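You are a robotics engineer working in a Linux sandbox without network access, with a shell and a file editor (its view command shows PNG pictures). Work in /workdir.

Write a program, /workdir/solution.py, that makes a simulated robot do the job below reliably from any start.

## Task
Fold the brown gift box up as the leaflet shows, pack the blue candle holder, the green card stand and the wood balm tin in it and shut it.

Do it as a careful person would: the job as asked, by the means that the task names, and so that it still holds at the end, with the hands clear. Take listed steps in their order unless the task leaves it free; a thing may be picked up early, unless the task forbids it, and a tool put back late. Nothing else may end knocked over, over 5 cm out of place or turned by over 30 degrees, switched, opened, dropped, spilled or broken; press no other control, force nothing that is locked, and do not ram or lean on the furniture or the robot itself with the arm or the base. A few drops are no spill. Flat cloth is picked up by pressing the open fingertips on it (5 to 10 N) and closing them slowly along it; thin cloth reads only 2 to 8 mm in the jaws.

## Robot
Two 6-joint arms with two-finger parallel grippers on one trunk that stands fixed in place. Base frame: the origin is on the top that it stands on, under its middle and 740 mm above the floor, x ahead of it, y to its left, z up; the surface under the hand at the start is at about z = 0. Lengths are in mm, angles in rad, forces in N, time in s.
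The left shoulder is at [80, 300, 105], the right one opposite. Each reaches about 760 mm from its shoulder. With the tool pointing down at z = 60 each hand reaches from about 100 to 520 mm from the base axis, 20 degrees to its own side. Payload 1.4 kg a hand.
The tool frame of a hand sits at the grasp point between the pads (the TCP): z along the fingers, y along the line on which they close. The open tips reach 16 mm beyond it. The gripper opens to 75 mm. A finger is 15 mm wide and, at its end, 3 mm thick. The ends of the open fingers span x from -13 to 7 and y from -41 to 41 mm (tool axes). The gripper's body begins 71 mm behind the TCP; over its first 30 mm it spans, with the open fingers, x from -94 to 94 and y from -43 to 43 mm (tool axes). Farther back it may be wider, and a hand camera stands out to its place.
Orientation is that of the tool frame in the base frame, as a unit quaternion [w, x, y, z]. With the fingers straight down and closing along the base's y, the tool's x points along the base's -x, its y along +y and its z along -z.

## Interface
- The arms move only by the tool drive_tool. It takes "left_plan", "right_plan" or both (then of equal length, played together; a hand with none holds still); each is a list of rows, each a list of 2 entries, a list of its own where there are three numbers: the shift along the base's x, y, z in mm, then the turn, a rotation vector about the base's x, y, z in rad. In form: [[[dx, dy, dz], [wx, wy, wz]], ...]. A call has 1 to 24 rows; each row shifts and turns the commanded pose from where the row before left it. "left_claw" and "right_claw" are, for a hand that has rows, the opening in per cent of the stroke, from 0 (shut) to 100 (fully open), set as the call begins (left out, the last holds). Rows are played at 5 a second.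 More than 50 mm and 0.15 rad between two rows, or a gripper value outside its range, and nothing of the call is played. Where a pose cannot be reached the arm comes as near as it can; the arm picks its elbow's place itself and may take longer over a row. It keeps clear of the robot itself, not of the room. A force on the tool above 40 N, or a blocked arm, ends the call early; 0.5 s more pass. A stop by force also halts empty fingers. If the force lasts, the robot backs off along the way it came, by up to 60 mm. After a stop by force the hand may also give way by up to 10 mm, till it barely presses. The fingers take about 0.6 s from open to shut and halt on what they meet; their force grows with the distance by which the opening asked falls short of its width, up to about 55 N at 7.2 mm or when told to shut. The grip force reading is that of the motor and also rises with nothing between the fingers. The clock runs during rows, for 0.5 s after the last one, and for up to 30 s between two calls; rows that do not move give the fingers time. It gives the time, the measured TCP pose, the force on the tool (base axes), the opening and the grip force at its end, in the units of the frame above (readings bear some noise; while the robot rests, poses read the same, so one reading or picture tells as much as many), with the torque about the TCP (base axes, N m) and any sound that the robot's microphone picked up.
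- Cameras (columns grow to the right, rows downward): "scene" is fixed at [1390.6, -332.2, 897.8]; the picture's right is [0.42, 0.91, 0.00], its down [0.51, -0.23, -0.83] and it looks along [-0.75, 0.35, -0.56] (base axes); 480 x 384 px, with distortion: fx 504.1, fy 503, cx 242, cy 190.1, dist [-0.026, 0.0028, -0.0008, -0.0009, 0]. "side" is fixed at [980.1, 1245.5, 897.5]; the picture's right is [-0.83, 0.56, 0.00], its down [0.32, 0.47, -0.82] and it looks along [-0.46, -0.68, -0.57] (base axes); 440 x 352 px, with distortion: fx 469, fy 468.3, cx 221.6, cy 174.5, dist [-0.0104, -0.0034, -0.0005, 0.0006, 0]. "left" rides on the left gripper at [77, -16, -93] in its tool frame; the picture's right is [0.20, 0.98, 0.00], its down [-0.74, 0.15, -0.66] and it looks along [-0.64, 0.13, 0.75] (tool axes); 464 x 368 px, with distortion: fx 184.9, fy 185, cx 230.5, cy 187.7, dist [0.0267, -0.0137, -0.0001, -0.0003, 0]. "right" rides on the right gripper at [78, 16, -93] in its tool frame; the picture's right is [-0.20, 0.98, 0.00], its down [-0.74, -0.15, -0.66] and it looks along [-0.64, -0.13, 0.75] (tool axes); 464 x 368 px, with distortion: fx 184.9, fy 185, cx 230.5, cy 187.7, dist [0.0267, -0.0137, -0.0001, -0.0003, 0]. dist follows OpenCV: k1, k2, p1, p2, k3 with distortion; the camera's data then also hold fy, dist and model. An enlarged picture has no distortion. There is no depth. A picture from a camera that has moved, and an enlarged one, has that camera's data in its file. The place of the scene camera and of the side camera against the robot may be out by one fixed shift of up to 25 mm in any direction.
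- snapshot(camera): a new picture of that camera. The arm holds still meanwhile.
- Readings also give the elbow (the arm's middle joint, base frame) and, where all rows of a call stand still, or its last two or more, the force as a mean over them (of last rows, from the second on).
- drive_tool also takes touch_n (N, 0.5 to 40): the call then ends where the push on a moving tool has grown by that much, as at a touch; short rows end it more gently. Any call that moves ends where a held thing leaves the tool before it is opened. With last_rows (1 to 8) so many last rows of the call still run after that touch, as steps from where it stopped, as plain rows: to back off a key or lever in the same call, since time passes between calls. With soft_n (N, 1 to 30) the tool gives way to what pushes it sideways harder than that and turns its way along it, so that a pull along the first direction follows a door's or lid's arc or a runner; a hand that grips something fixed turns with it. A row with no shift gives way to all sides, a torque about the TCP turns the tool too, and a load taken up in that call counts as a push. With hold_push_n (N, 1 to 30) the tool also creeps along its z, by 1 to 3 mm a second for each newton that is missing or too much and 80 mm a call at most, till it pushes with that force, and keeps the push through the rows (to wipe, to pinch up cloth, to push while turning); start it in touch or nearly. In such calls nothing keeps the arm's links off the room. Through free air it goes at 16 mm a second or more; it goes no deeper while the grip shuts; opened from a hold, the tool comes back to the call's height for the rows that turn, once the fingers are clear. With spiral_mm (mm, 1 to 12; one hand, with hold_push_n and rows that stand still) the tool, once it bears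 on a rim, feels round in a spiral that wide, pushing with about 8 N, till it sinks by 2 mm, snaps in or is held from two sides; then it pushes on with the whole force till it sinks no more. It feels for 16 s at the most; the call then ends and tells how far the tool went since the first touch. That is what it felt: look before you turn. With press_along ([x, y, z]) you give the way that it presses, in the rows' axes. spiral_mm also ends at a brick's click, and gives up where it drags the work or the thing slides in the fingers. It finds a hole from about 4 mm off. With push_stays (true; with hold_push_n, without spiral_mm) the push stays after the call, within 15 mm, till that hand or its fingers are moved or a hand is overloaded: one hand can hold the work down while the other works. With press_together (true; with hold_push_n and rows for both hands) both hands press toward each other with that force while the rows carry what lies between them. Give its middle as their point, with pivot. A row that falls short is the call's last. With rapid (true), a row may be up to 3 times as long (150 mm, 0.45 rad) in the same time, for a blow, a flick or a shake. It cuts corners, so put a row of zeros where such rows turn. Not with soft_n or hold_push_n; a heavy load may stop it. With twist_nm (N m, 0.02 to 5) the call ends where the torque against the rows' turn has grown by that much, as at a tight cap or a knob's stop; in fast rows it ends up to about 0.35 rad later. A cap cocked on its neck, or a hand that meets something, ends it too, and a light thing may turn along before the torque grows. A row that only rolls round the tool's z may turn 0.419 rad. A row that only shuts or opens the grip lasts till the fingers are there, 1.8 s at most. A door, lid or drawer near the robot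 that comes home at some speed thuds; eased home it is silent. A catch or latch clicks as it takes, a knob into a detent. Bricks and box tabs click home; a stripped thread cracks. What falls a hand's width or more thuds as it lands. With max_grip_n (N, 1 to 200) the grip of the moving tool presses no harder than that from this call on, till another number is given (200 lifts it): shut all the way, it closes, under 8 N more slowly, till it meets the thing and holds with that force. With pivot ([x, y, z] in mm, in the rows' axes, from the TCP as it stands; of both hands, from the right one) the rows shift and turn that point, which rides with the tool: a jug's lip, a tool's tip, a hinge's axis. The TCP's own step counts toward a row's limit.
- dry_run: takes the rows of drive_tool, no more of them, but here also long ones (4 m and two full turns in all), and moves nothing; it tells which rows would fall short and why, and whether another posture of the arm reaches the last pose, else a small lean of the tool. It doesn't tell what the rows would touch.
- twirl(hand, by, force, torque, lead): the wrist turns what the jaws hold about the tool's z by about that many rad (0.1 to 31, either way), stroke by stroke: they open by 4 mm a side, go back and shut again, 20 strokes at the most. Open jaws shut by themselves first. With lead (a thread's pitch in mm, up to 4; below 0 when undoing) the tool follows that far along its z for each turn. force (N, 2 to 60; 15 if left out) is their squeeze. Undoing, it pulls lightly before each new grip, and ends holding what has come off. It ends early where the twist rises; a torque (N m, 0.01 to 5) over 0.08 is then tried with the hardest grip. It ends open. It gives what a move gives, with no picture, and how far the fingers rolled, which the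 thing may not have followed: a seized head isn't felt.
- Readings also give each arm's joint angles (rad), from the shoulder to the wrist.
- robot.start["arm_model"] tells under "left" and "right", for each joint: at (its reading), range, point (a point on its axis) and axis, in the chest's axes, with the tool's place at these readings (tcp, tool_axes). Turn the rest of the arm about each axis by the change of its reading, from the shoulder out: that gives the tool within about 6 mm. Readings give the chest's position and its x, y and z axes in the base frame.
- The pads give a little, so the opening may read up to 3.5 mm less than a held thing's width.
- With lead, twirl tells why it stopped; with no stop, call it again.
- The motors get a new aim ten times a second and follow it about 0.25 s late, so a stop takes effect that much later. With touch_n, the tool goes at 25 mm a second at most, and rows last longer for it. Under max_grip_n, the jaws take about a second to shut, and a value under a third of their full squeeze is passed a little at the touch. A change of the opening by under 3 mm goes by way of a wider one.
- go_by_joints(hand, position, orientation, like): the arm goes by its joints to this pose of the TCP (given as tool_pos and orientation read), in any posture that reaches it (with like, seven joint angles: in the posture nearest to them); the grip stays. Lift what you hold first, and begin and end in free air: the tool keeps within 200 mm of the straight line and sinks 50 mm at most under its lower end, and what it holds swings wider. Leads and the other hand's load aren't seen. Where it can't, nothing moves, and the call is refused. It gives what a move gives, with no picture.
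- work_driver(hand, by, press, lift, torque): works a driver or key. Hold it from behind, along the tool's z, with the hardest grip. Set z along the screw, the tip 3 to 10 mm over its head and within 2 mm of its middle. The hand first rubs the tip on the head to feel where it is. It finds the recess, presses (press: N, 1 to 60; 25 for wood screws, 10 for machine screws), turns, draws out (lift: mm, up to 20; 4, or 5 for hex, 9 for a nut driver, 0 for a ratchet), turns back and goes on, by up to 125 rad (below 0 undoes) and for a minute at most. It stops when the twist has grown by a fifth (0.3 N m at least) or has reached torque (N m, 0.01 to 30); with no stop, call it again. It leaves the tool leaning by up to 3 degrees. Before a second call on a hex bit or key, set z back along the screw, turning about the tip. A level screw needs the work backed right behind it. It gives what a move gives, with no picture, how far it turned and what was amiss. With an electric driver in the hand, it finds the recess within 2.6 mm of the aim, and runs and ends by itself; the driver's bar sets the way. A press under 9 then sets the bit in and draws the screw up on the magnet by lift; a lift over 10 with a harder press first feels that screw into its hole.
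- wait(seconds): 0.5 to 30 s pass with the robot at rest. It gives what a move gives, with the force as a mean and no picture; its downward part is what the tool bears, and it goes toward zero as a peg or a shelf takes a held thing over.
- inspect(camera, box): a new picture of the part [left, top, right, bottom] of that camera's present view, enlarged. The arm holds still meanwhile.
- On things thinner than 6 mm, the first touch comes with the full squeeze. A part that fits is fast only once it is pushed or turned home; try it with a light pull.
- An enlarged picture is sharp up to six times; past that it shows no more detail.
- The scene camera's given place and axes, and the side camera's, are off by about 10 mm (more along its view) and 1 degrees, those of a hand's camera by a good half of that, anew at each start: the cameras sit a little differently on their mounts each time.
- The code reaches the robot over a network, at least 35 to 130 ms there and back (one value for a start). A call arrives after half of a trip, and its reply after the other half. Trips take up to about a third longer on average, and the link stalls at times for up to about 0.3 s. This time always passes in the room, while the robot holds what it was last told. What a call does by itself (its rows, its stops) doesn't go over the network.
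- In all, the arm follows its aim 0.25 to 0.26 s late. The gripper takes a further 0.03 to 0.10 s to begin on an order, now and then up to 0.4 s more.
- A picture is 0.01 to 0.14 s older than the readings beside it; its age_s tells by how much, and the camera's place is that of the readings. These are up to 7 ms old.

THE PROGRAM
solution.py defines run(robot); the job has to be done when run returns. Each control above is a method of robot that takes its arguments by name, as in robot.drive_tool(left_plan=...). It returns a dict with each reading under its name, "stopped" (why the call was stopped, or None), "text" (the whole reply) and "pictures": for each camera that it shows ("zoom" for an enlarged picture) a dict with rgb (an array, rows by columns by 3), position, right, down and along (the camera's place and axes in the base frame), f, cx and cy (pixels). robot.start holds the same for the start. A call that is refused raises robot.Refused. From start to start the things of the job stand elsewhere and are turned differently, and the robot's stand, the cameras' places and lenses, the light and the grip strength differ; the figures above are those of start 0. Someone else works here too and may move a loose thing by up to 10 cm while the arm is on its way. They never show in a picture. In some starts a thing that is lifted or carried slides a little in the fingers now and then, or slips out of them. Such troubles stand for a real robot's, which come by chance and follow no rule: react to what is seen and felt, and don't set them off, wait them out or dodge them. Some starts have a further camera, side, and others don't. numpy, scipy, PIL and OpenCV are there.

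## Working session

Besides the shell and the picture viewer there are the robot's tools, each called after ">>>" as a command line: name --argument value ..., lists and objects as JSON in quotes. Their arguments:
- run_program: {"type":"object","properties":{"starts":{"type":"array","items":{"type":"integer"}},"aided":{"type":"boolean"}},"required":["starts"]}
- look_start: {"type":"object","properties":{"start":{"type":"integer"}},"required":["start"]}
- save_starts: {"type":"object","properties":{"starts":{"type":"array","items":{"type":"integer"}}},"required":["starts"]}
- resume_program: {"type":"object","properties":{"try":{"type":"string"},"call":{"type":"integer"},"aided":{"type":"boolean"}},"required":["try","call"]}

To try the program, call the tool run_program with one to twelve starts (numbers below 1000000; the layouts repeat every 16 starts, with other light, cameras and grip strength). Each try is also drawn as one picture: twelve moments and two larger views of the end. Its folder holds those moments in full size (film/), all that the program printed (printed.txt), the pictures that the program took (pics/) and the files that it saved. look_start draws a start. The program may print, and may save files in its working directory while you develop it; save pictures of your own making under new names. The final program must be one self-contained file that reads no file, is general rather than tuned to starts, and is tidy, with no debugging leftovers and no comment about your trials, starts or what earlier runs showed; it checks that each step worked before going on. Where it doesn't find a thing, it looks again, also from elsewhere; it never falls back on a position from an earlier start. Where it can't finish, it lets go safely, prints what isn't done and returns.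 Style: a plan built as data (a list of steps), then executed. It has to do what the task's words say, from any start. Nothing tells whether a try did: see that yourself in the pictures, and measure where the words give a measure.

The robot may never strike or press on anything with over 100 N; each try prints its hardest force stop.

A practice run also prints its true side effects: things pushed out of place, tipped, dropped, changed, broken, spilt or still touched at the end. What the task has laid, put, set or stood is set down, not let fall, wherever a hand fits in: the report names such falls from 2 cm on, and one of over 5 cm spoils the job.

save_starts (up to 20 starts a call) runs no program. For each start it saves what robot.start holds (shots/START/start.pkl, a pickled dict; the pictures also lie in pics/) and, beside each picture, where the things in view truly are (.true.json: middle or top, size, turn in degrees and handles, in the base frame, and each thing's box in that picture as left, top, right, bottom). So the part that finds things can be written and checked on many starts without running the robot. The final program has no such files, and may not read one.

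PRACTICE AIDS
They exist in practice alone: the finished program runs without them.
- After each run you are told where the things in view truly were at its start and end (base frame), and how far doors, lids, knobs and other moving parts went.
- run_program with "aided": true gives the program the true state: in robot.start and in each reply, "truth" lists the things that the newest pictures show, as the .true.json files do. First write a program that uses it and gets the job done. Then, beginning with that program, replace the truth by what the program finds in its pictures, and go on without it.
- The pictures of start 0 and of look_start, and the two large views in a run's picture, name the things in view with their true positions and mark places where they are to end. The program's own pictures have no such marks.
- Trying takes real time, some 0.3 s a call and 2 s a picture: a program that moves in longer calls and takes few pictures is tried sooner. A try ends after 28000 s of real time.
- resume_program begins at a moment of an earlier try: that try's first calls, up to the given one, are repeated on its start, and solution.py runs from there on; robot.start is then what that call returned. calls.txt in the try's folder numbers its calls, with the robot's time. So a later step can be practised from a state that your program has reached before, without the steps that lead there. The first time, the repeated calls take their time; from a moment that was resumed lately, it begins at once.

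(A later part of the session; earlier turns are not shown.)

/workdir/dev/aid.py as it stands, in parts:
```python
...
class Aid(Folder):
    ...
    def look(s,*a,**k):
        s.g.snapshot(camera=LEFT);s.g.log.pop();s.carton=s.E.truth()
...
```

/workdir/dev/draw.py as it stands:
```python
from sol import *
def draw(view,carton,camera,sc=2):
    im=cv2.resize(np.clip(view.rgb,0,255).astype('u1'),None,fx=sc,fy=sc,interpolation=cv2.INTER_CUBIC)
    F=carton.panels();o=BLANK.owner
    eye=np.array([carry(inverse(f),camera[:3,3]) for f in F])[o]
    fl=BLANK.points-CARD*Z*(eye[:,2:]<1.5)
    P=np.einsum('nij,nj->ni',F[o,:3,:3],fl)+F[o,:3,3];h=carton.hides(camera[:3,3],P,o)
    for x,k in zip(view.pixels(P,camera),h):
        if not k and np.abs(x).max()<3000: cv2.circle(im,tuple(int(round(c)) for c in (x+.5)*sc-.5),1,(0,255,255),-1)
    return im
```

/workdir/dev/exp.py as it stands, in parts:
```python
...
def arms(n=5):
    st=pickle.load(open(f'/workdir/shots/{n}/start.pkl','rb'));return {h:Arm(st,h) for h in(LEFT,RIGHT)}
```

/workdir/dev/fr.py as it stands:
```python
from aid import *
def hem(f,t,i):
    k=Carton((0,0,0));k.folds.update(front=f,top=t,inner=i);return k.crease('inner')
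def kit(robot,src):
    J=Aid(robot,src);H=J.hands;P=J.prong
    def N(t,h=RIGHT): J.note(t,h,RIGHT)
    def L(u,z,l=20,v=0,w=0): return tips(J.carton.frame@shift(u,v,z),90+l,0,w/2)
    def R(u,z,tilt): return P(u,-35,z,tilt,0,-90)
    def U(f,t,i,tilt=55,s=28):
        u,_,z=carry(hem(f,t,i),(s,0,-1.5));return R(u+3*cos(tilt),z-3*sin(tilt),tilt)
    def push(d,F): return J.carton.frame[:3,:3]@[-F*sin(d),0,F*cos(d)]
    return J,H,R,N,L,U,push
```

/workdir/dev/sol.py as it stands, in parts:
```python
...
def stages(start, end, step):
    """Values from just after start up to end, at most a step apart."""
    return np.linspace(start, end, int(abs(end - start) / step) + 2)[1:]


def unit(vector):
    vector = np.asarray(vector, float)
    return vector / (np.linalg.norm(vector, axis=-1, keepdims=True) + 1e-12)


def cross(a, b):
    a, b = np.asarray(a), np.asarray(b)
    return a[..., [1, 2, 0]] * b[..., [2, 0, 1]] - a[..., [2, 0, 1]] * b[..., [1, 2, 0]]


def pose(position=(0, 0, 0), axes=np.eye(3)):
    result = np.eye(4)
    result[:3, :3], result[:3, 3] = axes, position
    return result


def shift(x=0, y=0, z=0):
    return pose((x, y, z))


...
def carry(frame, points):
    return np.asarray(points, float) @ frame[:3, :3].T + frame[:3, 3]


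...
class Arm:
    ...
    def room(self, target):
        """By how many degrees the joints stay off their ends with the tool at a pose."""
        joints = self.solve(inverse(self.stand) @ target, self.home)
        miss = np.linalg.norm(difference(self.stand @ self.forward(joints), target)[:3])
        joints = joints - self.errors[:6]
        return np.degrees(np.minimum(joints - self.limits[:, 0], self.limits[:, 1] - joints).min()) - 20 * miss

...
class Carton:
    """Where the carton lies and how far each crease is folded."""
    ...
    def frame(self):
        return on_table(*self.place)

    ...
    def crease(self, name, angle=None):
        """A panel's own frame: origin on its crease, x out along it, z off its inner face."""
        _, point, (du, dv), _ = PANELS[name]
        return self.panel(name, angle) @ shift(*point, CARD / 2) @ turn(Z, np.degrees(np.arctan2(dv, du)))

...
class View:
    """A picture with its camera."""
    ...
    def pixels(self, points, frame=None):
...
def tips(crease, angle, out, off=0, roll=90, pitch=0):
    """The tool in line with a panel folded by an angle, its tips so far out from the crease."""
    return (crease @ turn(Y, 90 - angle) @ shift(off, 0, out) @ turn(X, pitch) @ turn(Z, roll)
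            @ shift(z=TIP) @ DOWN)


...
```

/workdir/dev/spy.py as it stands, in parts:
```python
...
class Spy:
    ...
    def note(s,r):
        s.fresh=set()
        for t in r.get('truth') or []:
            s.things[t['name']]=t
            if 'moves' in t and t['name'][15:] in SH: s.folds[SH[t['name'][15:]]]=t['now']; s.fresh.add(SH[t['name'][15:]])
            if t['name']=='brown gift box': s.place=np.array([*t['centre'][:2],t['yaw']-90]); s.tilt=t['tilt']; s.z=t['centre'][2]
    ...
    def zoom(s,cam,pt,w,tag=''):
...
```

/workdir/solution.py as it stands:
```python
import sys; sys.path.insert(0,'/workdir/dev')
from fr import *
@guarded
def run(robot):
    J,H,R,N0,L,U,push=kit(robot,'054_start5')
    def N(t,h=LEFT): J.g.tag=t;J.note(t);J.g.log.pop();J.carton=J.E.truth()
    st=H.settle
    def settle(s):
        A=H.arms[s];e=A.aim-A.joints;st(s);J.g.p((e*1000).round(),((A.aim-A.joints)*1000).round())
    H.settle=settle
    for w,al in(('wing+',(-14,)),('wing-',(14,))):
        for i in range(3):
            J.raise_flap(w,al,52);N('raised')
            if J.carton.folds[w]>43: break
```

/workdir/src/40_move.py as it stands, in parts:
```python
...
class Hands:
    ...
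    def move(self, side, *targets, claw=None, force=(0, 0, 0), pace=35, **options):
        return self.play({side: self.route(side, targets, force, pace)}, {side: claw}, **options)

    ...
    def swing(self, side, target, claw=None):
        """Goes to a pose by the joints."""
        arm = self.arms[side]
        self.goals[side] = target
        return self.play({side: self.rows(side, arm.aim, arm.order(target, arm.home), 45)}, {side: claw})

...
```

```bash
cd /workdir; cat src/30_see.py src/32_match.py; cat runs/055_start5/out.txt | tail -20; ls runs/055_start5 runs/055_start5/film
```

```text
# ---------------------------------------------------------------- seeing

class View:
    """A picture with its camera."""

    def __init__(self, picture):
        self.rgb = np.asarray(picture["rgb"], np.float32)
        self.frame = pose(picture["position"],
                          squared_up([picture["right"], picture["down"], picture["along"]]))
        self.focal = np.array([picture["f"], picture.get("fy", picture["f"])])
        self.centre = np.array([picture["cx"], picture["cy"]])
        self.lens = np.array(picture.get("dist", np.zeros(5)))

    def pixels(self, points, frame=None):
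        local = carry(inverse(self.frame if frame is None else frame), points)
        x, y = np.moveaxis(local[..., :2] / np.maximum(local[..., 2:], 1), -1, 0)
        k1, k2, p1, p2, k3 = self.lens
        rr = np.minimum(x * x + y * y, 3)
        xy = np.clip(x * y, -3, 3)
        gain = 1 + k1 * rr + k2 * rr ** 2 + k3 * rr ** 3
        return np.stack([x * gain + 2 * p1 * xy + p2 * (rr + 2 * np.minimum(x * x, 3)),
                         y * gain + 2 * p2 * xy + p1 * (rr + 2 * np.minimum(y * y, 3))], -1) * self.focal + self.centre


def sample(image, pixels):
    pixels = pixels.astype(np.float32)
    return cv2.remap(image, pixels[..., 0], pixels[..., 1], cv2.INTER_LINEAR, borderValue=0)


def blur(image, width):
    return cv2.GaussianBlur(image.astype(np.float32), (0, 0), width)


class HandView(View):
    """A hand camera's picture, its colours balanced on the grey gripper at its lower edge."""

    def __init__(self, picture, arm):
        super().__init__(picture)
        self.arm = arm
        self.joints = arm.solve(self.frame @ inverse(arm.mount), arm.joints)
        rows, columns = self.rgb.shape[:2]
        grey = self.rgb[int(0.82 * rows):, int(0.35 * columns):int(0.65 * columns)].mean((0, 1))
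        self.log = np.log(blur(self.rgb * grey.mean() / grey, 0.6) + 8)
        red, green, blue = np.moveaxis(self.log, 2, 0)
        self.hue = green - 0.6 * red - 0.4 * blue  # higher on card than on wood
        self.tone = green + 2.5 * self.hue
        self.warm = blur(red - blue, 1.2) > 0.25
        robot = (~self.warm & (green < np.log(130))).astype(np.uint8)
        robot = cv2.morphologyEx(robot, cv2.MORPH_OPEN, np.ones((4, 4)))
        robot[[0, -1]] = robot[:, [0, -1]] = 1
        self.clear = 1 - cv2.dilate(robot, np.ones((9, 9))).astype(np.float32)

    @property
    def camera(self):
        return self.arm.true_camera(self.joints)


def search_blank(views):
    """The rough place of the flat blank: where its shape covers the most card colour."""
    cell, size = 5, 280
    grid = np.stack([*np.meshgrid(*[(np.arange(size) - size / 2) * cell] * 2), np.zeros((size, size))], -1)
    middle = np.mean([view.frame[:3, 3] for view in views], 0) * [1, 1, 0]
    votes = np.zeros((size, size), np.float32)
    for view in views:
        hue = blur(view.hue, 2)
        wood, card = np.percentile(hue[view.warm], [12, 88])
        vote = np.where(view.warm, np.clip(2 * (hue - wood) / (card - wood) - 1, -1, 1), -1) * view.clear
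        votes += sample(vote.astype(np.float32), view.pixels(grid + middle, view.camera))
    patch, found = grid[70:-69, 70:-69], []
    for heading in range(-180, 180, 3):
        shape = (BLANK.panel_at(carry(turn(Z, -heading), patch)) >= 0).astype(np.float32)
        _, score, _, (column, row) = cv2.minMaxLoc(cv2.matchTemplate(votes, shape, cv2.TM_CCORR))
        found.append((score, *(grid[row + 70, column + 70] + middle)[:2], heading))
    return Carton(max(found)[1:])


class Match:
    """Fits the carton's cut edges to a picture.

    The unknowns are the camera's error, the carton's place and the named folds; each is given
    with its spread.
    """

    def __init__(self, view, carton, camera=(1, 0.004), place=(0.01, 0.01), folds=None):
        self.view, self.guess, self.names, self.start = view, carton, list(folds or {}), view.camera
        self.spread = np.r_[[camera[0]] * 3, [camera[1]] * 3, place[0], place, list((folds or {}).values())]
        self.random = np.random.default_rng(0)
        state, self.share, self.count = np.zeros(len(self.spread)), 0.0, 0
        for reach, scatter in ((36, 1.0), (14, 0.35), (4, 0), (2.5, 0), (2, 0)):
            owner, slope, offsets, strength = self.profiles(state, reach)
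            if len(owner) < 20:
                break
            if scatter:
                state = state + self.search(state, slope, offsets, strength, scatter)
            else:
                state = state + self.refine(state, slope, offsets, strength, owner)
        self.camera, self.carton = self.scene(state)

    def scene(self, state):
        change = state * self.spread
        carton = Carton(self.guess.place + change[6:9], self.guess.folds)
        for name, angle in zip(self.names, change[9:]):
            carton.folds[name] += angle
        return advance(self.start, change[:6]), carton

    def profiles(self, state, reach):
        """For each edge point in sight: how it moves with the unknowns, and the contrast across it."""
        camera, carton = self.scene(state)
        frames, owner = carton.panels(), BLANK.owner

        def placed(points, panels=frames):
            return np.einsum("nij,nj->ni", panels[owner, :3, :3], points) + panels[owner, :3, 3]

        eye = np.array([carry(inverse(frame), camera[:3, 3]) for frame in frames])[owner]
        flat = BLANK.points - CARD * Z * (eye[:, 2:] < CARD / 2)
        pixels = self.view.pixels(placed(flat), camera)
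        along = unit(self.view.pixels(placed(flat + BLANK.along), camera) - pixels)
        across = along[:, ::-1] * [1, -1]
        beyond = self.view.pixels(placed(flat + BLANK.outward), camera) - pixels
        across *= np.sign((beyond * across).sum(1, keepdims=True))
        slope = []
        for nudge in np.eye(len(state)) * 0.01:
            other_camera, other = self.scene(state + nudge)
            slope.append(((self.view.pixels(placed(flat, other.panels()), other_camera) - pixels) * across).sum(1))
        seen = (sample(self.view.clear, pixels[None])[0] > 0.5) & ~carton.hides(camera[:3, 3], placed(flat), owner)
        offsets = np.arange(-reach - 1, reach + 1.01, 0.5)
        line = pixels[:, None] + offsets[:, None] * across[:, None]
        tone = sum(sample(self.view.tone, line + k * along[:, None]) for k in (-1.5, 0, 1.5)) / 3
        strength = (tone[:, :-4] - tone[:, 4:]) * sample(self.view.clear, line)[:, 2:-2]
        darker_beyond = (placed(flat)[:, 2] < 5) & (eye[:, 2] > 0) | ((unit(eye - flat) * BLANK.outward).sum(1) > 0.4)
        strength = np.where(darker_beyond[:, None], strength, np.abs(strength))
        return owner[seen], 100 * np.array(slope).T[seen], offsets[2:-2], strength[seen]

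    def search(self, state, slope, offsets, strength, scatter):
        """A coarse step, by drawing guesses closer and closer round the best ones."""
        gain = np.clip((strength - 0.04) / 0.1, 0, 1).astype(np.float32)
        mean, spread = np.zeros(len(state)), scatter ** 2 * np.eye(len(state))
        for width in np.geomspace(offsets[-1] / 3, 2, 7):
            soft = cv2.GaussianBlur(cv2.dilate(gain, np.ones((1, int(width) | 1))), (0, 1), width)
            soft[:, [0, -1]] = 0
            steps = self.random.multivariate_normal(mean, spread, 1500)
            cells = np.clip(2 * (steps @ slope.T - offsets[0]) + 0.5, 0, len(offsets) - 1).astype(int)
            scores = soft[np.arange(len(soft)), cells].sum(1) - 0.5 * ((state + steps) ** 2).sum(1)
            best = steps[np.argsort(scores)[-60:]]
            mean, spread = best.mean(0), 1.5 * np.cov(best.T)
        return mean

    def refine(self, state, slope, offsets, strength, owner):
        """A robust least-squares step toward the nearest edges."""
        rows = np.arange(len(strength))
        peak = np.clip(strength.argmax(1), 1, len(offsets) - 2)
        before, top, after = (strength[rows, peak + k] for k in (-1, 0, 1))
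        found = (top > 0.05) & (top >= np.maximum(before, after))
        wanted = offsets[peak] + np.clip(0.25 * (before - after) / np.minimum(before - 2 * top + after, -1e-6), -1, 1)
        step = np.zeros(len(state))
        for _ in range(6):
            weights = 2 * found / (1 + (3 * (slope @ step - wanted) / offsets[-1]) ** 2) ** 2
            self.information = slope.T @ (slope * weights[:, None]) + np.eye(len(state))
            step = np.linalg.solve(self.information, slope.T @ (weights * wanted) - state)
        fits = found & (np.abs(slope @ step - wanted) < 1)
        self.share, self.count = fits.mean(), fits.sum()
        self.support = {name: (fits[owner == i].sum(), (owner == i).sum()) for i, name in enumerate(PANELS)}
        return step

    @property
    def covariance(self):
        return np.linalg.inv(self.information) * np.outer(self.spread, self.spread)


def calibrate(arms, matches, carton):
    """Finds the arms' hidden errors and the blank's place from many views of the blank."""
    seen = [(match.view, inverse(match.carton.frame) @ match.camera,
             np.linalg.inv(np.linalg.cholesky(4 * match.covariance[:6, :6] + np.diag([0.25] * 3 + [2e-6] * 3))))
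            for match in matches]

    def misfit(unknowns):
        for arm, errors in zip(arms, unknowns[3:].reshape(len(arms), -1)):
            arm.errors = errors * ERROR_SPREAD
        frame = on_table(*unknowns[:3])
        misses = [scale @ difference(frame @ camera, view.camera) for view, camera, scale in seen]
        return np.r_[np.concatenate([miss / (1 + miss @ miss / 30) ** 0.25 for miss in misses]), unknowns[3:]]

    start = np.r_[carton.place, np.concatenate([arm.errors / ERROR_SPREAD for arm in arms])]
    best = least_squares(misfit, start, method="lm", x_scale="jac", ftol=1e-3).x
    misfit(best)
    return Carton(best[:3])


[ -5.  -4.  25. -17.   3.   5.] [ -4. -11.  35. -21.  -1.   0.]
hover t452 l lag -2 3 4 F 4 -2 0 o43 | 221 224 -170 t0 be+=63 be-=64 flap=77 front=89 fe+=90 fe-=90 inner=86 side+=90 side-=90 top=94 wing+=40 wing-=12
grip t455 l lag -4 -1 -4 F -2 1 23 o28 | 221 224 -170 t0 wing+=50
lean t458 l lag -2 -7 -15 F -1 0 22 o4 | 221 223 -170 t0 wing+=131
raised t463 l lag -1 2 1 F 4 -2 -2 o50 | 220 224 -170 t0 wing+=69
[ -9.  -0.  15. -17. -12.   0.] [-5.  0.  3. -3.  0. -1.]
hover t467 l lag 0 2 1 F -1 0 0 o52 | 220 224 -170 t0 
grip t470 l lag -2 1 -3 F -1 -2 19 o47 | 220 224 -170 t0 
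lean t473 l lag -2 2 -4 F -3 -0 17 o35 | 220 223 -170 t0 wing-=69
raised t477 l lag -1 2 -0 F -1 -0 -1 o59 | 219 223 -170 t0 wing-=31
[ -8.  -2.  17. -13. -10.   0.] [-12.  -7.  20. -13.  -8.  -2.]
hover t481 l lag -2 3 2 F 1 -1 1 o47 | 219 223 -170 t0 
grip t484 l lag -3 5 -2 F -3 1 20 o34 | 219 223 -170 t0 wing-=44
lean t488 l lag -3 15 -16 F -7 2 15 o3 | 219 221 -170 t0 flap=75 wing-=134
raised t492 l lag -1 2 1 F 0 1 -1 o54 | 217 221 -171 t0 wing-=72
real 88
runs/055_start5:
aims.pkl
calls.txt
film
film.png
log.pkl
out.txt
pics
printed.txt
solution.py

runs/055_start5/film:
00_320s.png
01_338s.png
02_359s.png
03_359s.png
04_379s.png
05_400s.png
06_422s.png
07_444s.png
08_446s.png
09_446s.png
10_470s.png
11_492s.png
```

View /workdir/runs/055_start5/film.png

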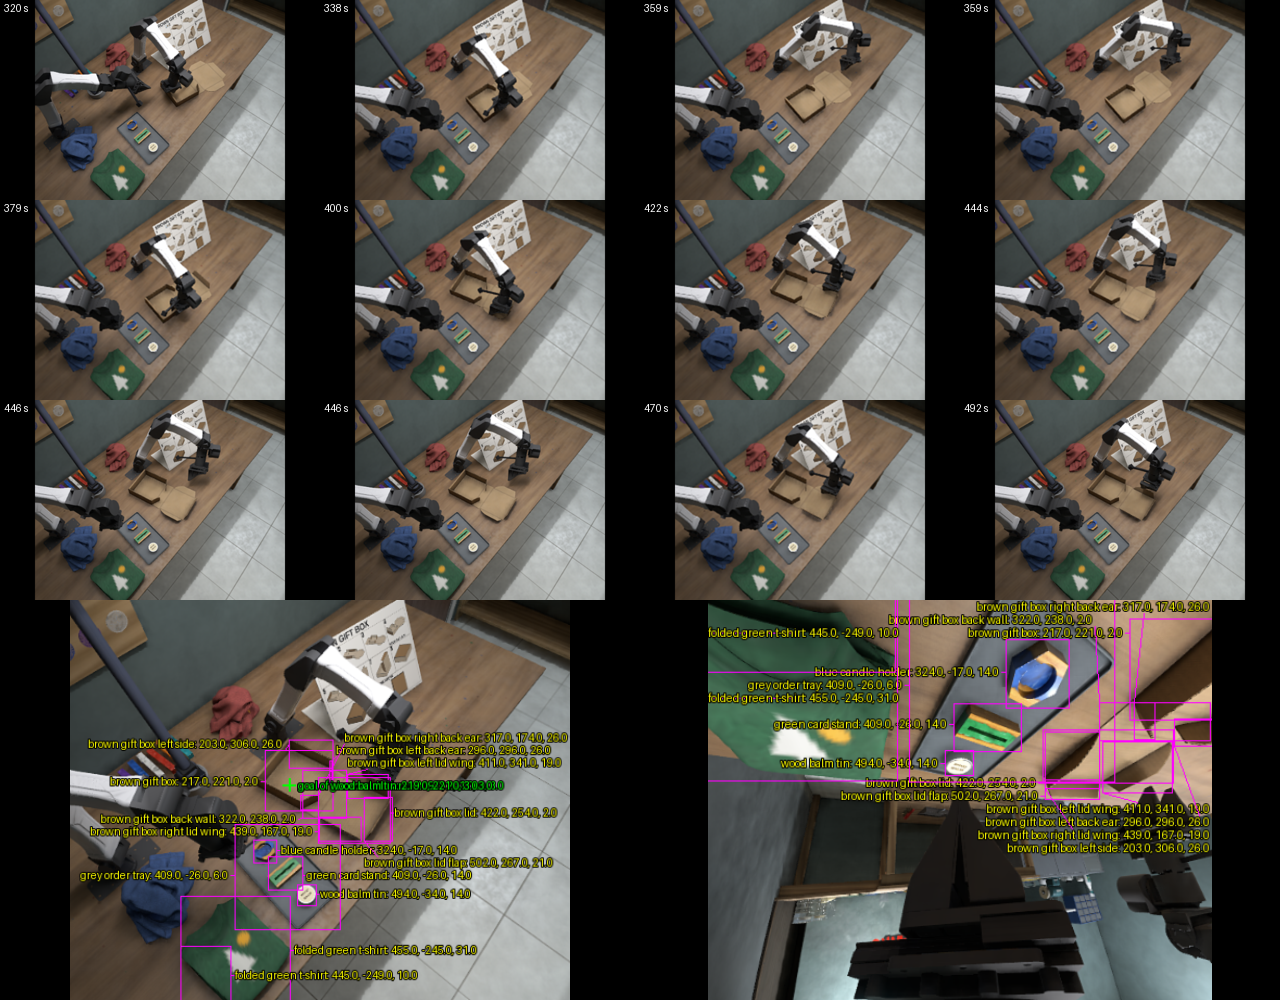

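```bash
cd /workdir
for r in 040 042 045 046 050 052; do echo "#### $r"; tail -n +4 runs/${r}_start5/solution.py; done
```

```text
#### 040
def run(robot):
    J,H,P,N,L,U=kit(robot,'038_start5')
    for n,v in(('back ear+',None),('front ear+',None),('front ear-',50)):
        if v is not None:
            H.move(RIGHT,shift(z=20)@H.goals[RIGHT],P(165,v,25))
            H.move(RIGHT,P(165,v,8));H.move(RIGHT,P(165,v,3),force=(0,0,-13),pace=4)
        J.look();J.turn_ear(n);J.note('off')
    H.move(RIGHT,shift(z=30)@H.goals[RIGHT],P(230,-20,45,45,0),claw=0)
    J.look();J.seize_flap('side+',(-30,));J.slide(LEFT,(362,320,-103));T=H.goals[LEFT]
    F=J.carton.frame;H.move(LEFT,F@turn(Y,-2.6,np.array([-280,0,0]))@inverse(F)@T);N('lifted')
    H.move(RIGHT,P(200,-20,7,45,0),P(172,-20,5,45,0),pace=12);H.move(LEFT,shift(z=3)@T);H.claw(LEFT,24);H.move(LEFT,shift(z=45)@T);N('under');J.look()
    H.swing(LEFT,L(0,70),claw=0);H.move(LEFT,L(0,9));H.move(LEFT,L(0,4),force=(0,0,-18),pace=4);N('pinned')
    def push(d,F): return J.carton.frame[:3,:3]@[-F*sin(d),0,F*cos(d)]
    H.move(RIGHT,*[(U(f,7,7,0,50,35),push(f+14,2)) for f in stages(0,60,10)],pace=12);N('60')
    for f,t,w,tilt,F in((75,8,20,48,2),(90,12,40,42,3),(91,30,48,38,4),(90,50,48,35,4),(88,70,44,35,4),(86,85,40,35,5)):
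        H.move(RIGHT,U(f,t,8,w,tilt,36),claw=w,force=push(f+t+8,F),pace=10);N(f'{f} {t}')
#### 042
def run(robot):
    J,H,P,N,L,U=kit(robot,'040_start5')
    def R(u,z,tilt): return P(u,-35,z,tilt,0,-90)
    def U(f,t,i,tilt=55,s=28):
        u,_,z=carry(hem(f,t,i),(s,0,-1.5));return R(u+3*cos(tilt),z-3*sin(tilt),tilt)
    def push(d,F): return J.carton.frame[:3,:3]@[-F*sin(d),0,F*cos(d)]
    H.move(RIGHT,shift(z=30)@H.goals[RIGHT],P(230,-20,110,45,0),claw=0);H.swing(RIGHT,R(230,110,45));H.move(RIGHT,R(230,45,45))
    J.look();J.seize_flap('side+',(-30,));J.slide(LEFT,(362,320,-103));T=H.goals[LEFT]
    F=J.carton.frame;H.move(LEFT,F@turn(Y,-2.6,np.array([-280,0,0]))@inverse(F)@T)
    H.move(RIGHT,R(200,7,45),R(170,5,45),pace=12);H.move(LEFT,shift(z=3)@T);H.claw(LEFT,24);H.move(LEFT,shift(z=45)@T);N('under');J.look()
    def E(z,r=None): return tips(J.carton.frame@shift(-87,0,z),90,0,0,roll if r is None else r)@shift(2)
    roll,=J.pick(LEFT,[(0,),(180,)],lambda r:[E(40,r)])
    H.swing(LEFT,E(75),claw=75);H.move(LEFT,E(48));H.move(LEFT,E(41),force=(0,0,-14),pace=4);N('pinned',LEFT)
    H.move(RIGHT,*[(U(f,7,7,50),push(f+14,1.5)) for f in stages(0,30,10)],pace=12);N('30')
    H.move(RIGHT,*[(U(f,7,7),push(f+14,1.5)) for f in stages(30,88,10)],pace=12);N('88')
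    for t,i,tilt,F in((25,12,55,3),(50,10,58,3),(75,10,60,3)):
        H.move(RIGHT,U(91,t,i,tilt),force=push(91+t+i,F),pace=8);N(f'{t}')
#### 045
def run(robot):
    J,H,R,N0,L,U,push=kit(robot,'042_start5')
    def N(t,h=RIGHT): J.g.tag=t;J.zoom((0,0,30),300,('side',));N0(t,h);J.g.log.pop()
    H.swing(LEFT,L(-30,70),claw=0);H.move(LEFT,L(-30,9));H.move(LEFT,L(-30,4),force=J.carton.frame[:3,:3]@(2,0,-22),pace=4);J.look()
    H.move(RIGHT,*[(U(f,7,7,50),push(f+14,1.5)) for f in stages(0,88,10)],pace=12)
    H.move(RIGHT,(U(91,22,12),push(140,4)),(U(91,42,10),push(165,4)),pace=8);N('143')
    def E(z,r=None): return tips(J.carton.frame@shift(-87,0,z),90,0,0,roll if r is None else r)@shift(2)
    roll,=J.pick(LEFT,[(0,),(180,)],lambda r:[E(40,r)])
    H.move(LEFT,L(-30,9),L(-30,75));J.look()
    H.swing(LEFT,E(75),claw=75);H.move(LEFT,E(50));H.move(LEFT,E(41),force=(0,0,-20),pace=4);N('ears',LEFT);J.look()
    H.move(RIGHT,(U(89,18,8),push(130,2)),pace=8);N('eased')
    H.move(RIGHT,(U(90,42,10),push(165,4)),(U(90,60,10,55),push(175,5)),pace=8);N('160')
    H.move(RIGHT,(U(89,78,10,55),push(180,5)),pace=8);N('177')
    H.move(RIGHT,(U(89,85,20,55),push(180,6)),pace=8);N('194')
    H.move(LEFT,E(75));N('off ears');J.look()
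    H.swing(LEFT,L(0,85,20,25,56),claw=56);H.move(LEFT,L(39,64,15,25,56));H.move(LEFT,L(39,41,15,25,56),force=(0,0,-6),pace=6);N('took',LEFT)
    H.move(RIGHT,H.goals[RIGHT]@shift(z=-150));N('alone',LEFT)
    for i,l,w,h in((25,5,56,0),(40,0,45,0),(52,0,36,0),(64,0,27,0),(76,0,18,0)):
        u,_,z=carry(hem(89,88,i),(36,0,-1.5));H.move(LEFT,L(u,z,l,25,w),claw=w,force=(0,0,-4),pace=6);N(f'{i}',LEFT)
    H.move(LEFT,L(74,15,0,25,9),claw=0,max_grip_n=200);H.wait();N('shut',LEFT)
    H.claw(LEFT,30);H.move(LEFT,L(64,70,0,25,30));N('off',LEFT)
#### 046
def run(robot):
    J,H,R,N0,L,U,push=kit(robot,'045_start5')
    def N(t,h=LEFT): J.g.tag=t;J.zoom((50,10,30),200,('side',));N0(t,h);J.g.log.pop()
    v=30
    H.swing(LEFT,L(0,85,10,v,48),claw=48);H.move(LEFT,L(47,60,3,v,48));H.move(LEFT,L(47,41,3,v,48),force=(0,0,-6),pace=6);N('took')
    H.move(LEFT,L(50,35,0,v,36),force=(0,0,-6),pace=6,claw=36);N('38')
    H.move(RIGHT,H.goals[RIGHT]@shift(z=-150));N('alone')
    for i in (50,60,70,80):
        u,_,z=carry(hem(89,88,i),(31,0,-1.5));w=85-u;H.move(LEFT,L(u,z,0,v,w),claw=w,force=(0,0,-4),pace=6);N(f'{i}')
    H.move(LEFT,L(74,20,0,v,9),claw=0,max_grip_n=200);H.wait();N('shut')
    H.move(LEFT,L(74,20,0,v,9),force=(0,0,-15));N('down')
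    H.claw(LEFT,30);N('open');H.move(LEFT,L(64,70,0,v,30));N('off')
#### 050
def run(robot):
    J,H,R,N0,L,U,push=kit(robot,'046_start5')
    def N(t,h=LEFT): J.g.tag=t;J.zoom((75,-50,20),110,('side',));N0(t,h);J.g.log.pop()
    def T(): J.g.p([l for l in J.g.last['text'].split('\n') if not l.startswith(('left','right','chest','t:'))])
    def close(t):
        P=lambda z:tips(J.carton.frame@shift(50,0,z),90+15,0,0,0)
        H.swing(LEFT,P(70),claw=0);H.move(LEFT,P(12));J.g.cams.pop(LEFT,0);J.g.zoom(LEFT,carry(J.carton.frame,(73,-35,4)),62,t);H.move(LEFT,P(70))
    H.move(LEFT,L(66,66,0,25,24),claw=24);H.move(LEFT,L(66,10,0,25,24),pace=15)
    H.claw(LEFT,0);H.wait();N('pinch');J.g.log.pop()
    H.move(LEFT,L(66,10,0,25,24),force=(0,0,-20),pace=3);N('down');J.g.log.pop()
    H.move(LEFT,L(66,10,0,25,24))
    H.claw(LEFT,24);T();N('open');H.move(LEFT,L(66,66,0,25,24));J.look()
    H.move(LEFT,L(73,66,0,0),claw=0);H.move(LEFT,L(73,56,0,0))
    for F in (15,22,30):
        H.move(LEFT,L(73,53,0,0),force=(0,0,-F),pace=3);T();N(f'{F}')
    H.move(LEFT,L(73,75,0,0));H.wait(2);N('off');close('end')
#### 052
def run(robot):
    J,H,R,N0,L,U,push=kit(robot,'051_start5')
    def N(t,h=LEFT): J.g.tag=t;J.zoom((-130,0,20),480,('scene',));J.note(t);J.g.log.pop();J.look()
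    H.swing(RIGHT,held(H.arms[RIGHT],(330,-120,170),25,0,0))
    J.move_carton((330,225,-125),(270,230,-150),(215,225,-165));N('D')
    for w,al in(('wing+',(15,25,5)),('wing-',(-15,-25,-5))):
        J.g.p(J.raise_flap(w,al));N('raised')
        hold=J.seize_flap(w,al);J.overbend(w,hold,110,58);N(w)
```

```bash
cd /workdir; ls dev; python3 - <<'E'
import json,glob
for n in range(16):
    T={}
    for f in glob.glob(f'shots/{n}/pics/*.true.json'):
        d=json.load(open(f))
        for t in (d if isinstance(d,list) else d.get('things',d)):
            T[t['name']]=t
    if n==0: print(list(T)); print([t for k,t in T.items() if 'leaf' in k or 'candle' in k])
    print(n,[(k[:12],t.get('centre'),t.get('size'),t.get('yaw')) for k,t in T.items() if 'leaf' in k or 'tray' in k])
E
python3 - <<'E'
import sys; sys.path.insert(0,'/workdir/dev')
from exp import *
A=arms(5)
for h in A: print(A[h].points,A[h].axes,np.degrees(A[h].limits),A[h].tool[:3,3],sep='\n');break
E
```

```text
__pycache__
aid.py
build.py
draw.py
exp.py
fold.py
fr.py
kin.py
mont.py
rig.py
sol.py
spy.py
t5.py
views.py
vis.py
['brown gift box', 'blue candle holder', 'brown gift box inside', 'green card stand', 'wood balm tin', 'folded green t-shirt', 'brown gift box right side', 'brown gift box front wall', 'brown gift box right front ear', 'brown gift box wall top', 'brown gift box back wall', 'brown gift box right back ear', 'brown gift box inner wall', 'brown gift box left side', 'blue t-shirt']
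[{'name': 'blue candle holder', 'centre': [334.0, -29.0, 14.0], 'size': [62.0, 54.0, 20.0], 'yaw': 89.0, 'tilt': 0, 'foot_top_z': [4.0, 24.0]}]
0 []
1 []
2 []
3 []
4 []
5 []
6 []
7 []
8 []
9 []
10 []
11 []
12 []
13 []
14 []
15 []
[[ 60.  300.   64.1]
 [ 80.  299.9 105. ]
 [190.8 299.3 344.6]
 [441.8 298.1 369.5]
 [481.6 297.9 295.7]
 [442.2 297.9 260.2]]
[[ 0.  0. -1.]
 [ 0.  1.  0.]
 [ 0.  1.  0.]
 [ 0.  1.  0.]
 [ 1. -0.  0.]
 [-0.  0.  1.]]
[[-148.  173.]
 [ -88.  118.]
 [   2.  175.]
 [ -88.   88.]
 [   2.  178.]
 [-118.  118.]]
[398.7 296.9 129.1]
```

```bash
cd /workdir; python3 - <<'E'
import sys; sys.path.insert(0,'/workdir/dev')
from exp import *
ims=[]
for n in range(16):
    st=pickle.load(open(f'shots/{n}/start.pkl','rb'));v=View(st['pictures']['scene']);im=np.ascontiguousarray(v.rgb.astype(np.uint8))
    for p in v.pixels(np.array([[228,410,0],[228,410,270],[60,300,0],[597,300,0]])): cv2.circle(im,tuple(int(x) for x in p),3,(255,0,0),-1)
    c=v.pixels(np.array([[330,300,60]]))[0].astype(int);im=np.pad(im,((100,100),(100,100),(0,0)))
    ims.append(im[c[1]+100-115:c[1]+100+105,c[0]+100-150:c[0]+100+150])
cv2.imwrite('pics/m0.png',np.vstack([np.hstack(ims[i:i+4]) for i in range(0,16,4)])[...,::-1])
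E
```

```text
(no output)
```

View /workdir/pics/m0.png

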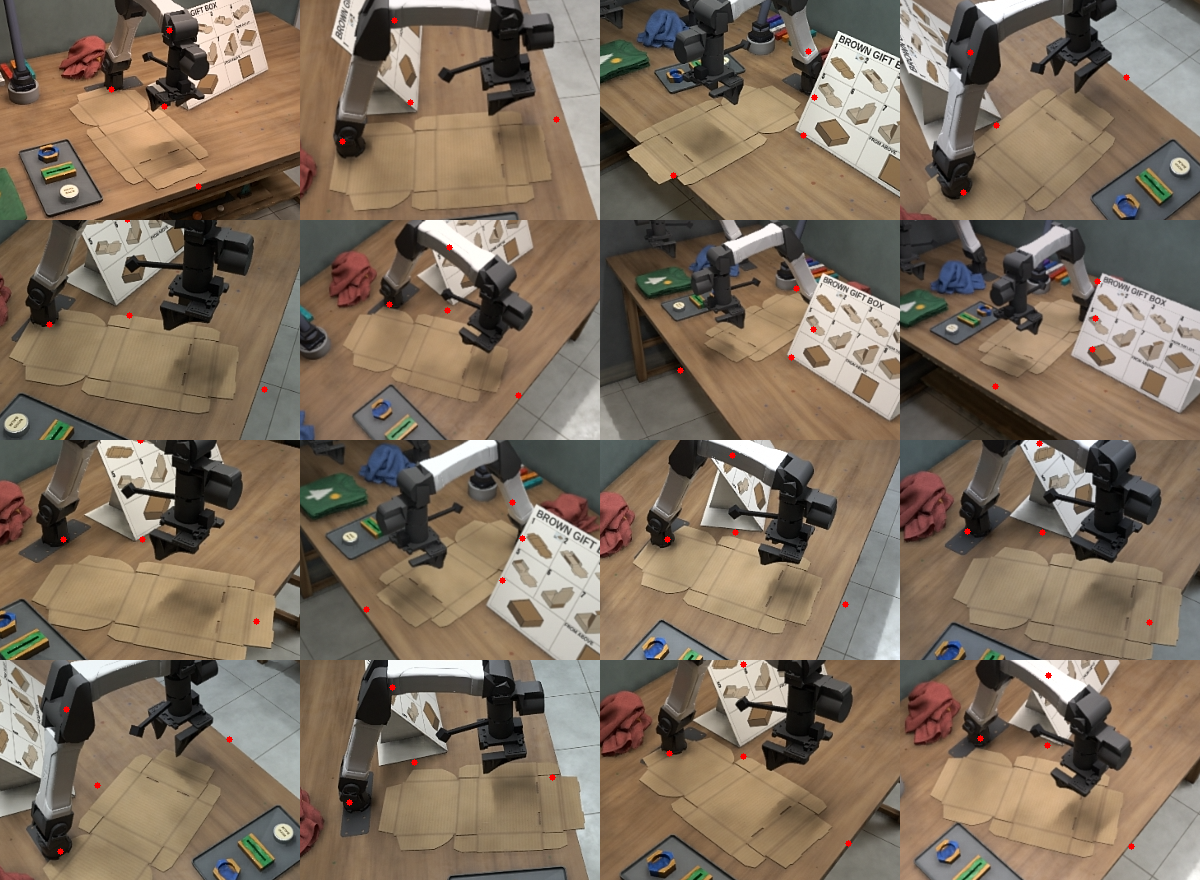

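```bash
cd /workdir; cat >> dev/fr.py <<'E'
def point(p,z,x,corner=0):
    z=unit(z);y=unit(cross(z,x));return pose(p,np.array([cross(y,z),y,z]).T)@shift(-corner,0,-TIP)
def lidat(place,back,lid,wing=90):
    c=Carton(place);c.folds.update({'back':back,'lid':lid,'wing+':wing,'wing-':wing});return c
E
python3 - <<'E'
import sys; sys.path.insert(0,'/workdir/dev')
from fr import *
A=arms(5)
for place in((217,221,-171),(250,215,-175),(280,210,180)):
  print(place)
  for Lx in(70,105):
    for wa in (70,55):
      for pitch in(-20,0,20):
        for roll in(90,-90):
            r=[A[RIGHT].room(tips(lidat(place,b,0).crease('wing+',0)@shift(y=Lx-75),wa,18,0,roll,pitch)) for b in(0,30,60,75,90)]
            if min(r[:4])>0: print('  ',Lx,wa,pitch,roll,np.round(r))
  for h,w,s,dirs in((LEFT,'wing-',-1,[(-.3,.36,-1),(-.5,.4,-1),(-.8,.5,-1)]),(RIGHT,'wing+',1,[(-.5,-.7,-1),(-.6,-1,-1)])):
    for d in dirs:
        r=[]
        for b,l in((35,0),(60,0),(90,0),(90,20),(90,40),(90,60)):
            c=lidat(place,b,l,100);F=c.frame[:3,:3]
            r.append(A[h].room(point(carry(c.crease(w),(25,s*15,-1.5)),F@d,F@((0,1,0) if h==LEFT else (1,-.5,0)))))
        print('  ',h,d,np.round(r))
E
```

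```text
(217, 221, -171)
   70 70 20 90 [ 34.  69.  48.  13. -23.]
   70 55 20 90 [ 61.  73.  36.   8. -21.]
   105 55 20 90 [ 49.  82.  43.  17. -13.]
   left (-0.3, 0.36, -1) [32. 23. 13. 11. 12. 16.]
   left (-0.5, 0.4, -1) [44. 32. 19. 15. 13. 16.]
   left (-0.8, 0.5, -1) [42. 41. 25. 17. 13. 14.]
   right (-0.5, -0.7, -1) [48. 45. 40. 37. 35. 33.]
   right (-0.6, -1, -1) [47. 44. 39. 37. 35. 34.]
(250, 215, -175)
   70 70 20 90 [ 32.  68.  47.  14. -22.]
   70 55 20 90 [ 61.  74.  36.   8. -20.]
   105 55 20 90 [ 49.  82.  44.  17. -12.]
   left (-0.3, 0.36, -1) [32. 25. 18. 18. 20. 24.]
   left (-0.5, 0.4, -1) [43. 36. 26. 24. 24. 28.]
   left (-0.8, 0.5, -1) [44. 46. 36. 31. 29. 22.]
   right (-0.5, -0.7, -1) [48. 44. 39. 36. 34. 33.]
   right (-0.6, -1, -1) [46. 44. 39. 36. 34. 33.]
(280, 210, 180)
   70 70 20 90 [ 34.  66.  45.  14. -23.]
   70 55 20 90 [ 63.  74.  36.   9. -20.]
   105 55 20 90 [ 52.  81.  44.  17. -12.]
   left (-0.3, 0.36, -1) [30. 24. 20. 21. 24. 30.]
   left (-0.5, 0.4, -1) [43. 37. 30. 29. 31. 33.]
   left (-0.8, 0.5, -1) [44. 47. 42. 39. 32. 25.]
   right (-0.5, -0.7, -1) [46. 43. 37. 34. 32. 31.]
   right (-0.6, -1, -1) [45. 42. 37. 34. 32. 31.]
```

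```bash
cd /workdir; cat > solution.py <<'E'
import sys; sys.path.insert(0,'/workdir/dev')
from fr import *
@guarded
def run(robot):
    J,H,R,N0,L,U,push=kit(robot,'055_start5')
    def N(t,h=LEFT,z=1):
        J.g.tag=t
        if z: J.zoom((-80,0,60),480,('scene',))
        J.note(t,h,'scene');J.g.log.pop()
    F=J.carton.frame;M=F[:3,:3]
    def RT(p): return point(carry(F,p),M@(-.5,-.7,-1),M@(1,-.5,0))
    H.swing(RIGHT,RT((-225,10,90)),claw=0);H.move(RIGHT,RT((-225,10,10)));H.move(RIGHT,RT((-225,10,5)),force=(0,0,-12),pace=4);N('pin',RIGHT)
    for s in(1,-1):
        def at(a,z=28): return point(carry(F,(-78.4-36*cos(a)-8*sin(a),s*(86.5-36*sin(a)+8*cos(a)),z)),-Z,M@(sin(hd),-s*cos(hd),0))
        hd=130
        H.swing(LEFT,at(45,75),claw=0);H.move(LEFT,at(45),pace=15)
        H.move(LEFT,*[(at(a),M@(sin(a),-s*cos(a),0)*(1.5 if a<170 else 4)) for a in stages(45,178,8)]);N('swept')
        H.move(LEFT,*[at(a) for a in stages(178,70,12)],at(70,75));N('off',z=0)
    H.move(RIGHT,RT((-225,10,80)),RT((-225,135,80)))
    H.swing(LEFT,L(30,75,0,-30));H.move(LEFT,L(30,9,0,-30));H.move(LEFT,L(30,4,0,-30),force=(0,0,-22),pace=4)
    J.look();F=J.carton.frame
    def W(b,w=100,out=0): return RT(carry(lidat((0,0,0),b,0,w).crease('wing+'),(25,20,-4.5-out)))
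    H.move(RIGHT,W(0,70,25));H.move(RIGHT,W(0),force=M@(0,-3,0),pace=6);N('wing',RIGHT)
    b0=0
    for b1 in(20,50,92):
        H.move(RIGHT,*[(W(b),M@(1.5*sin(b),-3,1.5*cos(b))) for b in stages(b0,b1,4)]);N(f'b{b1}',RIGHT);b0=b1
    H.move(RIGHT,*[(W(b),M@(0,-3,0)) for b in stages(b0,38,6)]);H.move(RIGHT,W(38,70,25),pace=8);N('rest',RIGHT)
    H.move(LEFT,L(30,90,0,-30));N('free')
E
```

```text
(no output)
```

>>> resume_program --try "055_start5" --call 473 --aided true

```text
start 5: the program ran to its end; ended at 496 s after 4 calls; force stops 0; side effects: none; picture: runs/056_start5/film.png
truly, at the start (base frame, mm): brown gift box middle [338.0, 247.0, 2.0], turned 113.0 degrees; blue candle holder middle [324.0, -17.0, 14.0], turned 84.0 degrees; brown gift box inside top [336.0, 246.0, 3.0], turned 113.0 degrees; green card stand middle [409.0, -26.0, 14.0], turned 84.0 degrees; wood balm tin middle [494.0, -34.0, 14.0], turned 84.0 degrees; folded green t-shirt middle [455.0, -245.0, 31.0], turned 91.0 degrees; brown gift box front wall middle [436.0, 288.0, 2.0], turned to -0.0 degrees (shut 90.0, open 0.0); folded green t-shirt middle [445.0, -249.0, 10.0], turned 89.0 degrees; brown gift box wall top middle [462.0, 299.0, 2.0], turned to -0.0 degrees (shut 90.0, open 0.0); brown gift box inner wall middle [487.0, 309.0, 2.0], turned to 0.0 degrees (shut 90.0, open 0.0); brown gift box right front ear middle [394.0, 391.0, 2.0], turned to -0.0 degrees (shut 90.0, open 0.0); brown gift box right side middle [295.0, 349.0, 2.0], turned to 0.0 degrees (shut 90.0, open 0.0); brown gift box left front ear middle [480.0, 186.0, 2.0], turned to -0.0 degrees (shut 90.0, open 0.0); brown gift box left side middle [381.0, 144.0, 2.0], turned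 to 0.0 degrees (shut 90.0, open 0.0); blue t-shirt middle [208.0, -283.0, 31.0], its own corners (two of the hem, then the upper outer ends) [[285.0, -276.0, 1.0], [213.0, -286.0, 1.0], [157.0, -182.0, 1.0], [262.0, -358.0, 1.0]], the middle of its top edge [123.0, -259.0, 5.0], 20% lying open; brown gift box back wall middle [240.0, 205.0, 2.0], turned to -0.0 degrees (shut 90.0, open 0.0)
truly, at the end (base frame, mm): brown gift box middle [217.0, 221.0, 2.0], turned -81.0 degrees; blue candle holder middle [324.0, -17.0, 14.0], turned 84.0 degrees; brown gift box inside top [219.0, 221.0, 3.0], turned -81.0 degrees; green card stand middle [409.0, -26.0, 14.0], turned 84.0 degrees; wood balm tin middle [494.0, -34.0, 14.0], turned 84.0 degrees; brown gift box left lid wing middle [411.0, 341.0, 19.0], turned to 71.7 degrees (shut 90.0, open 0.0); brown gift box lid middle [422.0, 254.0, 2.0], turned to 0.0 degrees (shut 90.0, open 0.0); brown gift box right lid wing middle [439.0, 167.0, 19.0], turned to 68.7 degrees (shut 90.0, open 0.0); brown gift box lid flap middle [502.0, 267.0, 21.0], turned to 75.0 degrees (shut 90.0, open 0.0); brown gift box left back ear middle [296.0, 296.0, 26.0], turned to 64.3 degrees (shut 90.0, open 0.0); brown gift box right back ear middle [317.0, 174.0, 26.0], turned to 62.8 degrees (shut 90.0, open 0.0); brown gift box back wall middle [322.0, 238.0, 2.0], turned to -0.0 degrees (shut 90.0, open 0.0); brown gift box left side middle [203.0, 306.0, 26.0], turned to 89.6 degrees (shut 90.0, open 0.0); brown gift box right side middle [231.0, 136.0, 26.0], turned to 90.4 degrees (shut 90.0, open 0.0); grey order tray middle [409.0, -26.0, 6.0], turned 84.0 degrees; brown gift box wall top middle [140.0, 208.0, 50.0], turned to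 93.4 degrees (shut 90.0, open 0.0)
truly, parts that move: brown gift box front wall turns from 90 (shut) to 0 (open) degrees: -0 at the start, -0 to -0 on the way, -0 at the end; brown gift box wall top turns from 90 (shut) to 0 (open) degrees: -0 at the start, -0 to 93.4 on the way, 93.4 at the end; brown gift box inner wall turns from 90 (shut) to 0 (open) degrees: 0 at the start, 0 to 0 on the way, 0 at the end; brown gift box right front ear turns from 90 (shut) to 0 (open) degrees: -0 at the start, -0 to -0 on the way, -0 at the end; brown gift box right side turns from 90 (shut) to 0 (open) degrees: 0 at the start, 0 to 90.4 on the way, 90.4 at the end; brown gift box left front ear turns from 90 (shut) to 0 (open) degrees: -0 at the start, -0 to -0 on the way, -0 at the end; brown gift box left side turns from 90 (shut) to 0 (open) degrees: 0 at the start, 0 to 89.7 on the way, 89.6 at the end; brown gift box back wall turns from 90 (shut) to 0 (open) degrees: -0 at the start, -0.2 to -0 on the way, -0 at the end
```

```bash
cd /workdir; ./o : 3 1
```

```text
== runs/056_start5
,-12),pace=4);N('pin',RIGHT)
                                           ~~~~~~^^^^^^^^^^^^^^^^^^^^^^^^
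  File "/workdir/dev/sol.py", line 568, in move
    return self.play({side: self.route(side, targets, force, pace)}, {side: claw}, **options)
                            ~~~~~~~~~~^^^^^^^^^^^^^^^^^^^^^^^^^^^^
  File "/workdir/dev/sol.py", line 562, in route
    joints = arm.order(advance(self.goals[side], step * i / count), path[-1], push) + strain
             ~~~~~~~~~^^^^^^^^^^^^^^^^^^^^^^^^^^^^^^^^^^^^^^^^^^^^^^^^^^^^^^^^^^^^^
  File "/workdir/dev/sol.py", line 200, in order
    raise Trouble(f"the {self.side} hand does not reach there")
sol.Trouble: the right hand does not reach there

real 4Traceback (most recent call last):
  File "/workdir/dev/mont.py", line 15, in <module>
    mont(ims,int(sys.argv[3]) if len(sys.argv)>3 else 4,sc=float(sys.argv[4]) if len(sys.argv)>4 else 1)
    ~~~~^^^^^^^^^^^^^^^^^^^^^^^^^^^^^^^^^^^^^^^^^^^^^^^^^^^^^^^^^^^^^^^^^^^^^^^^^^^^^^^^^^^^^^^^^^^^^^^^
  File "/workdir/dev/mont.py", line 9, in mont
    cv2.imwrite(out,W[...,::-1])
    ~~~~~~~~~~~^^^^^^^^^^^^^^^^^
cv2.error: OpenCV(4.12.0) /io/opencv/modules/imgcodecs/src/loadsave.cpp:1146: error: (-215:Assertion failed) !_img.empty() in function 'imwrite'
```

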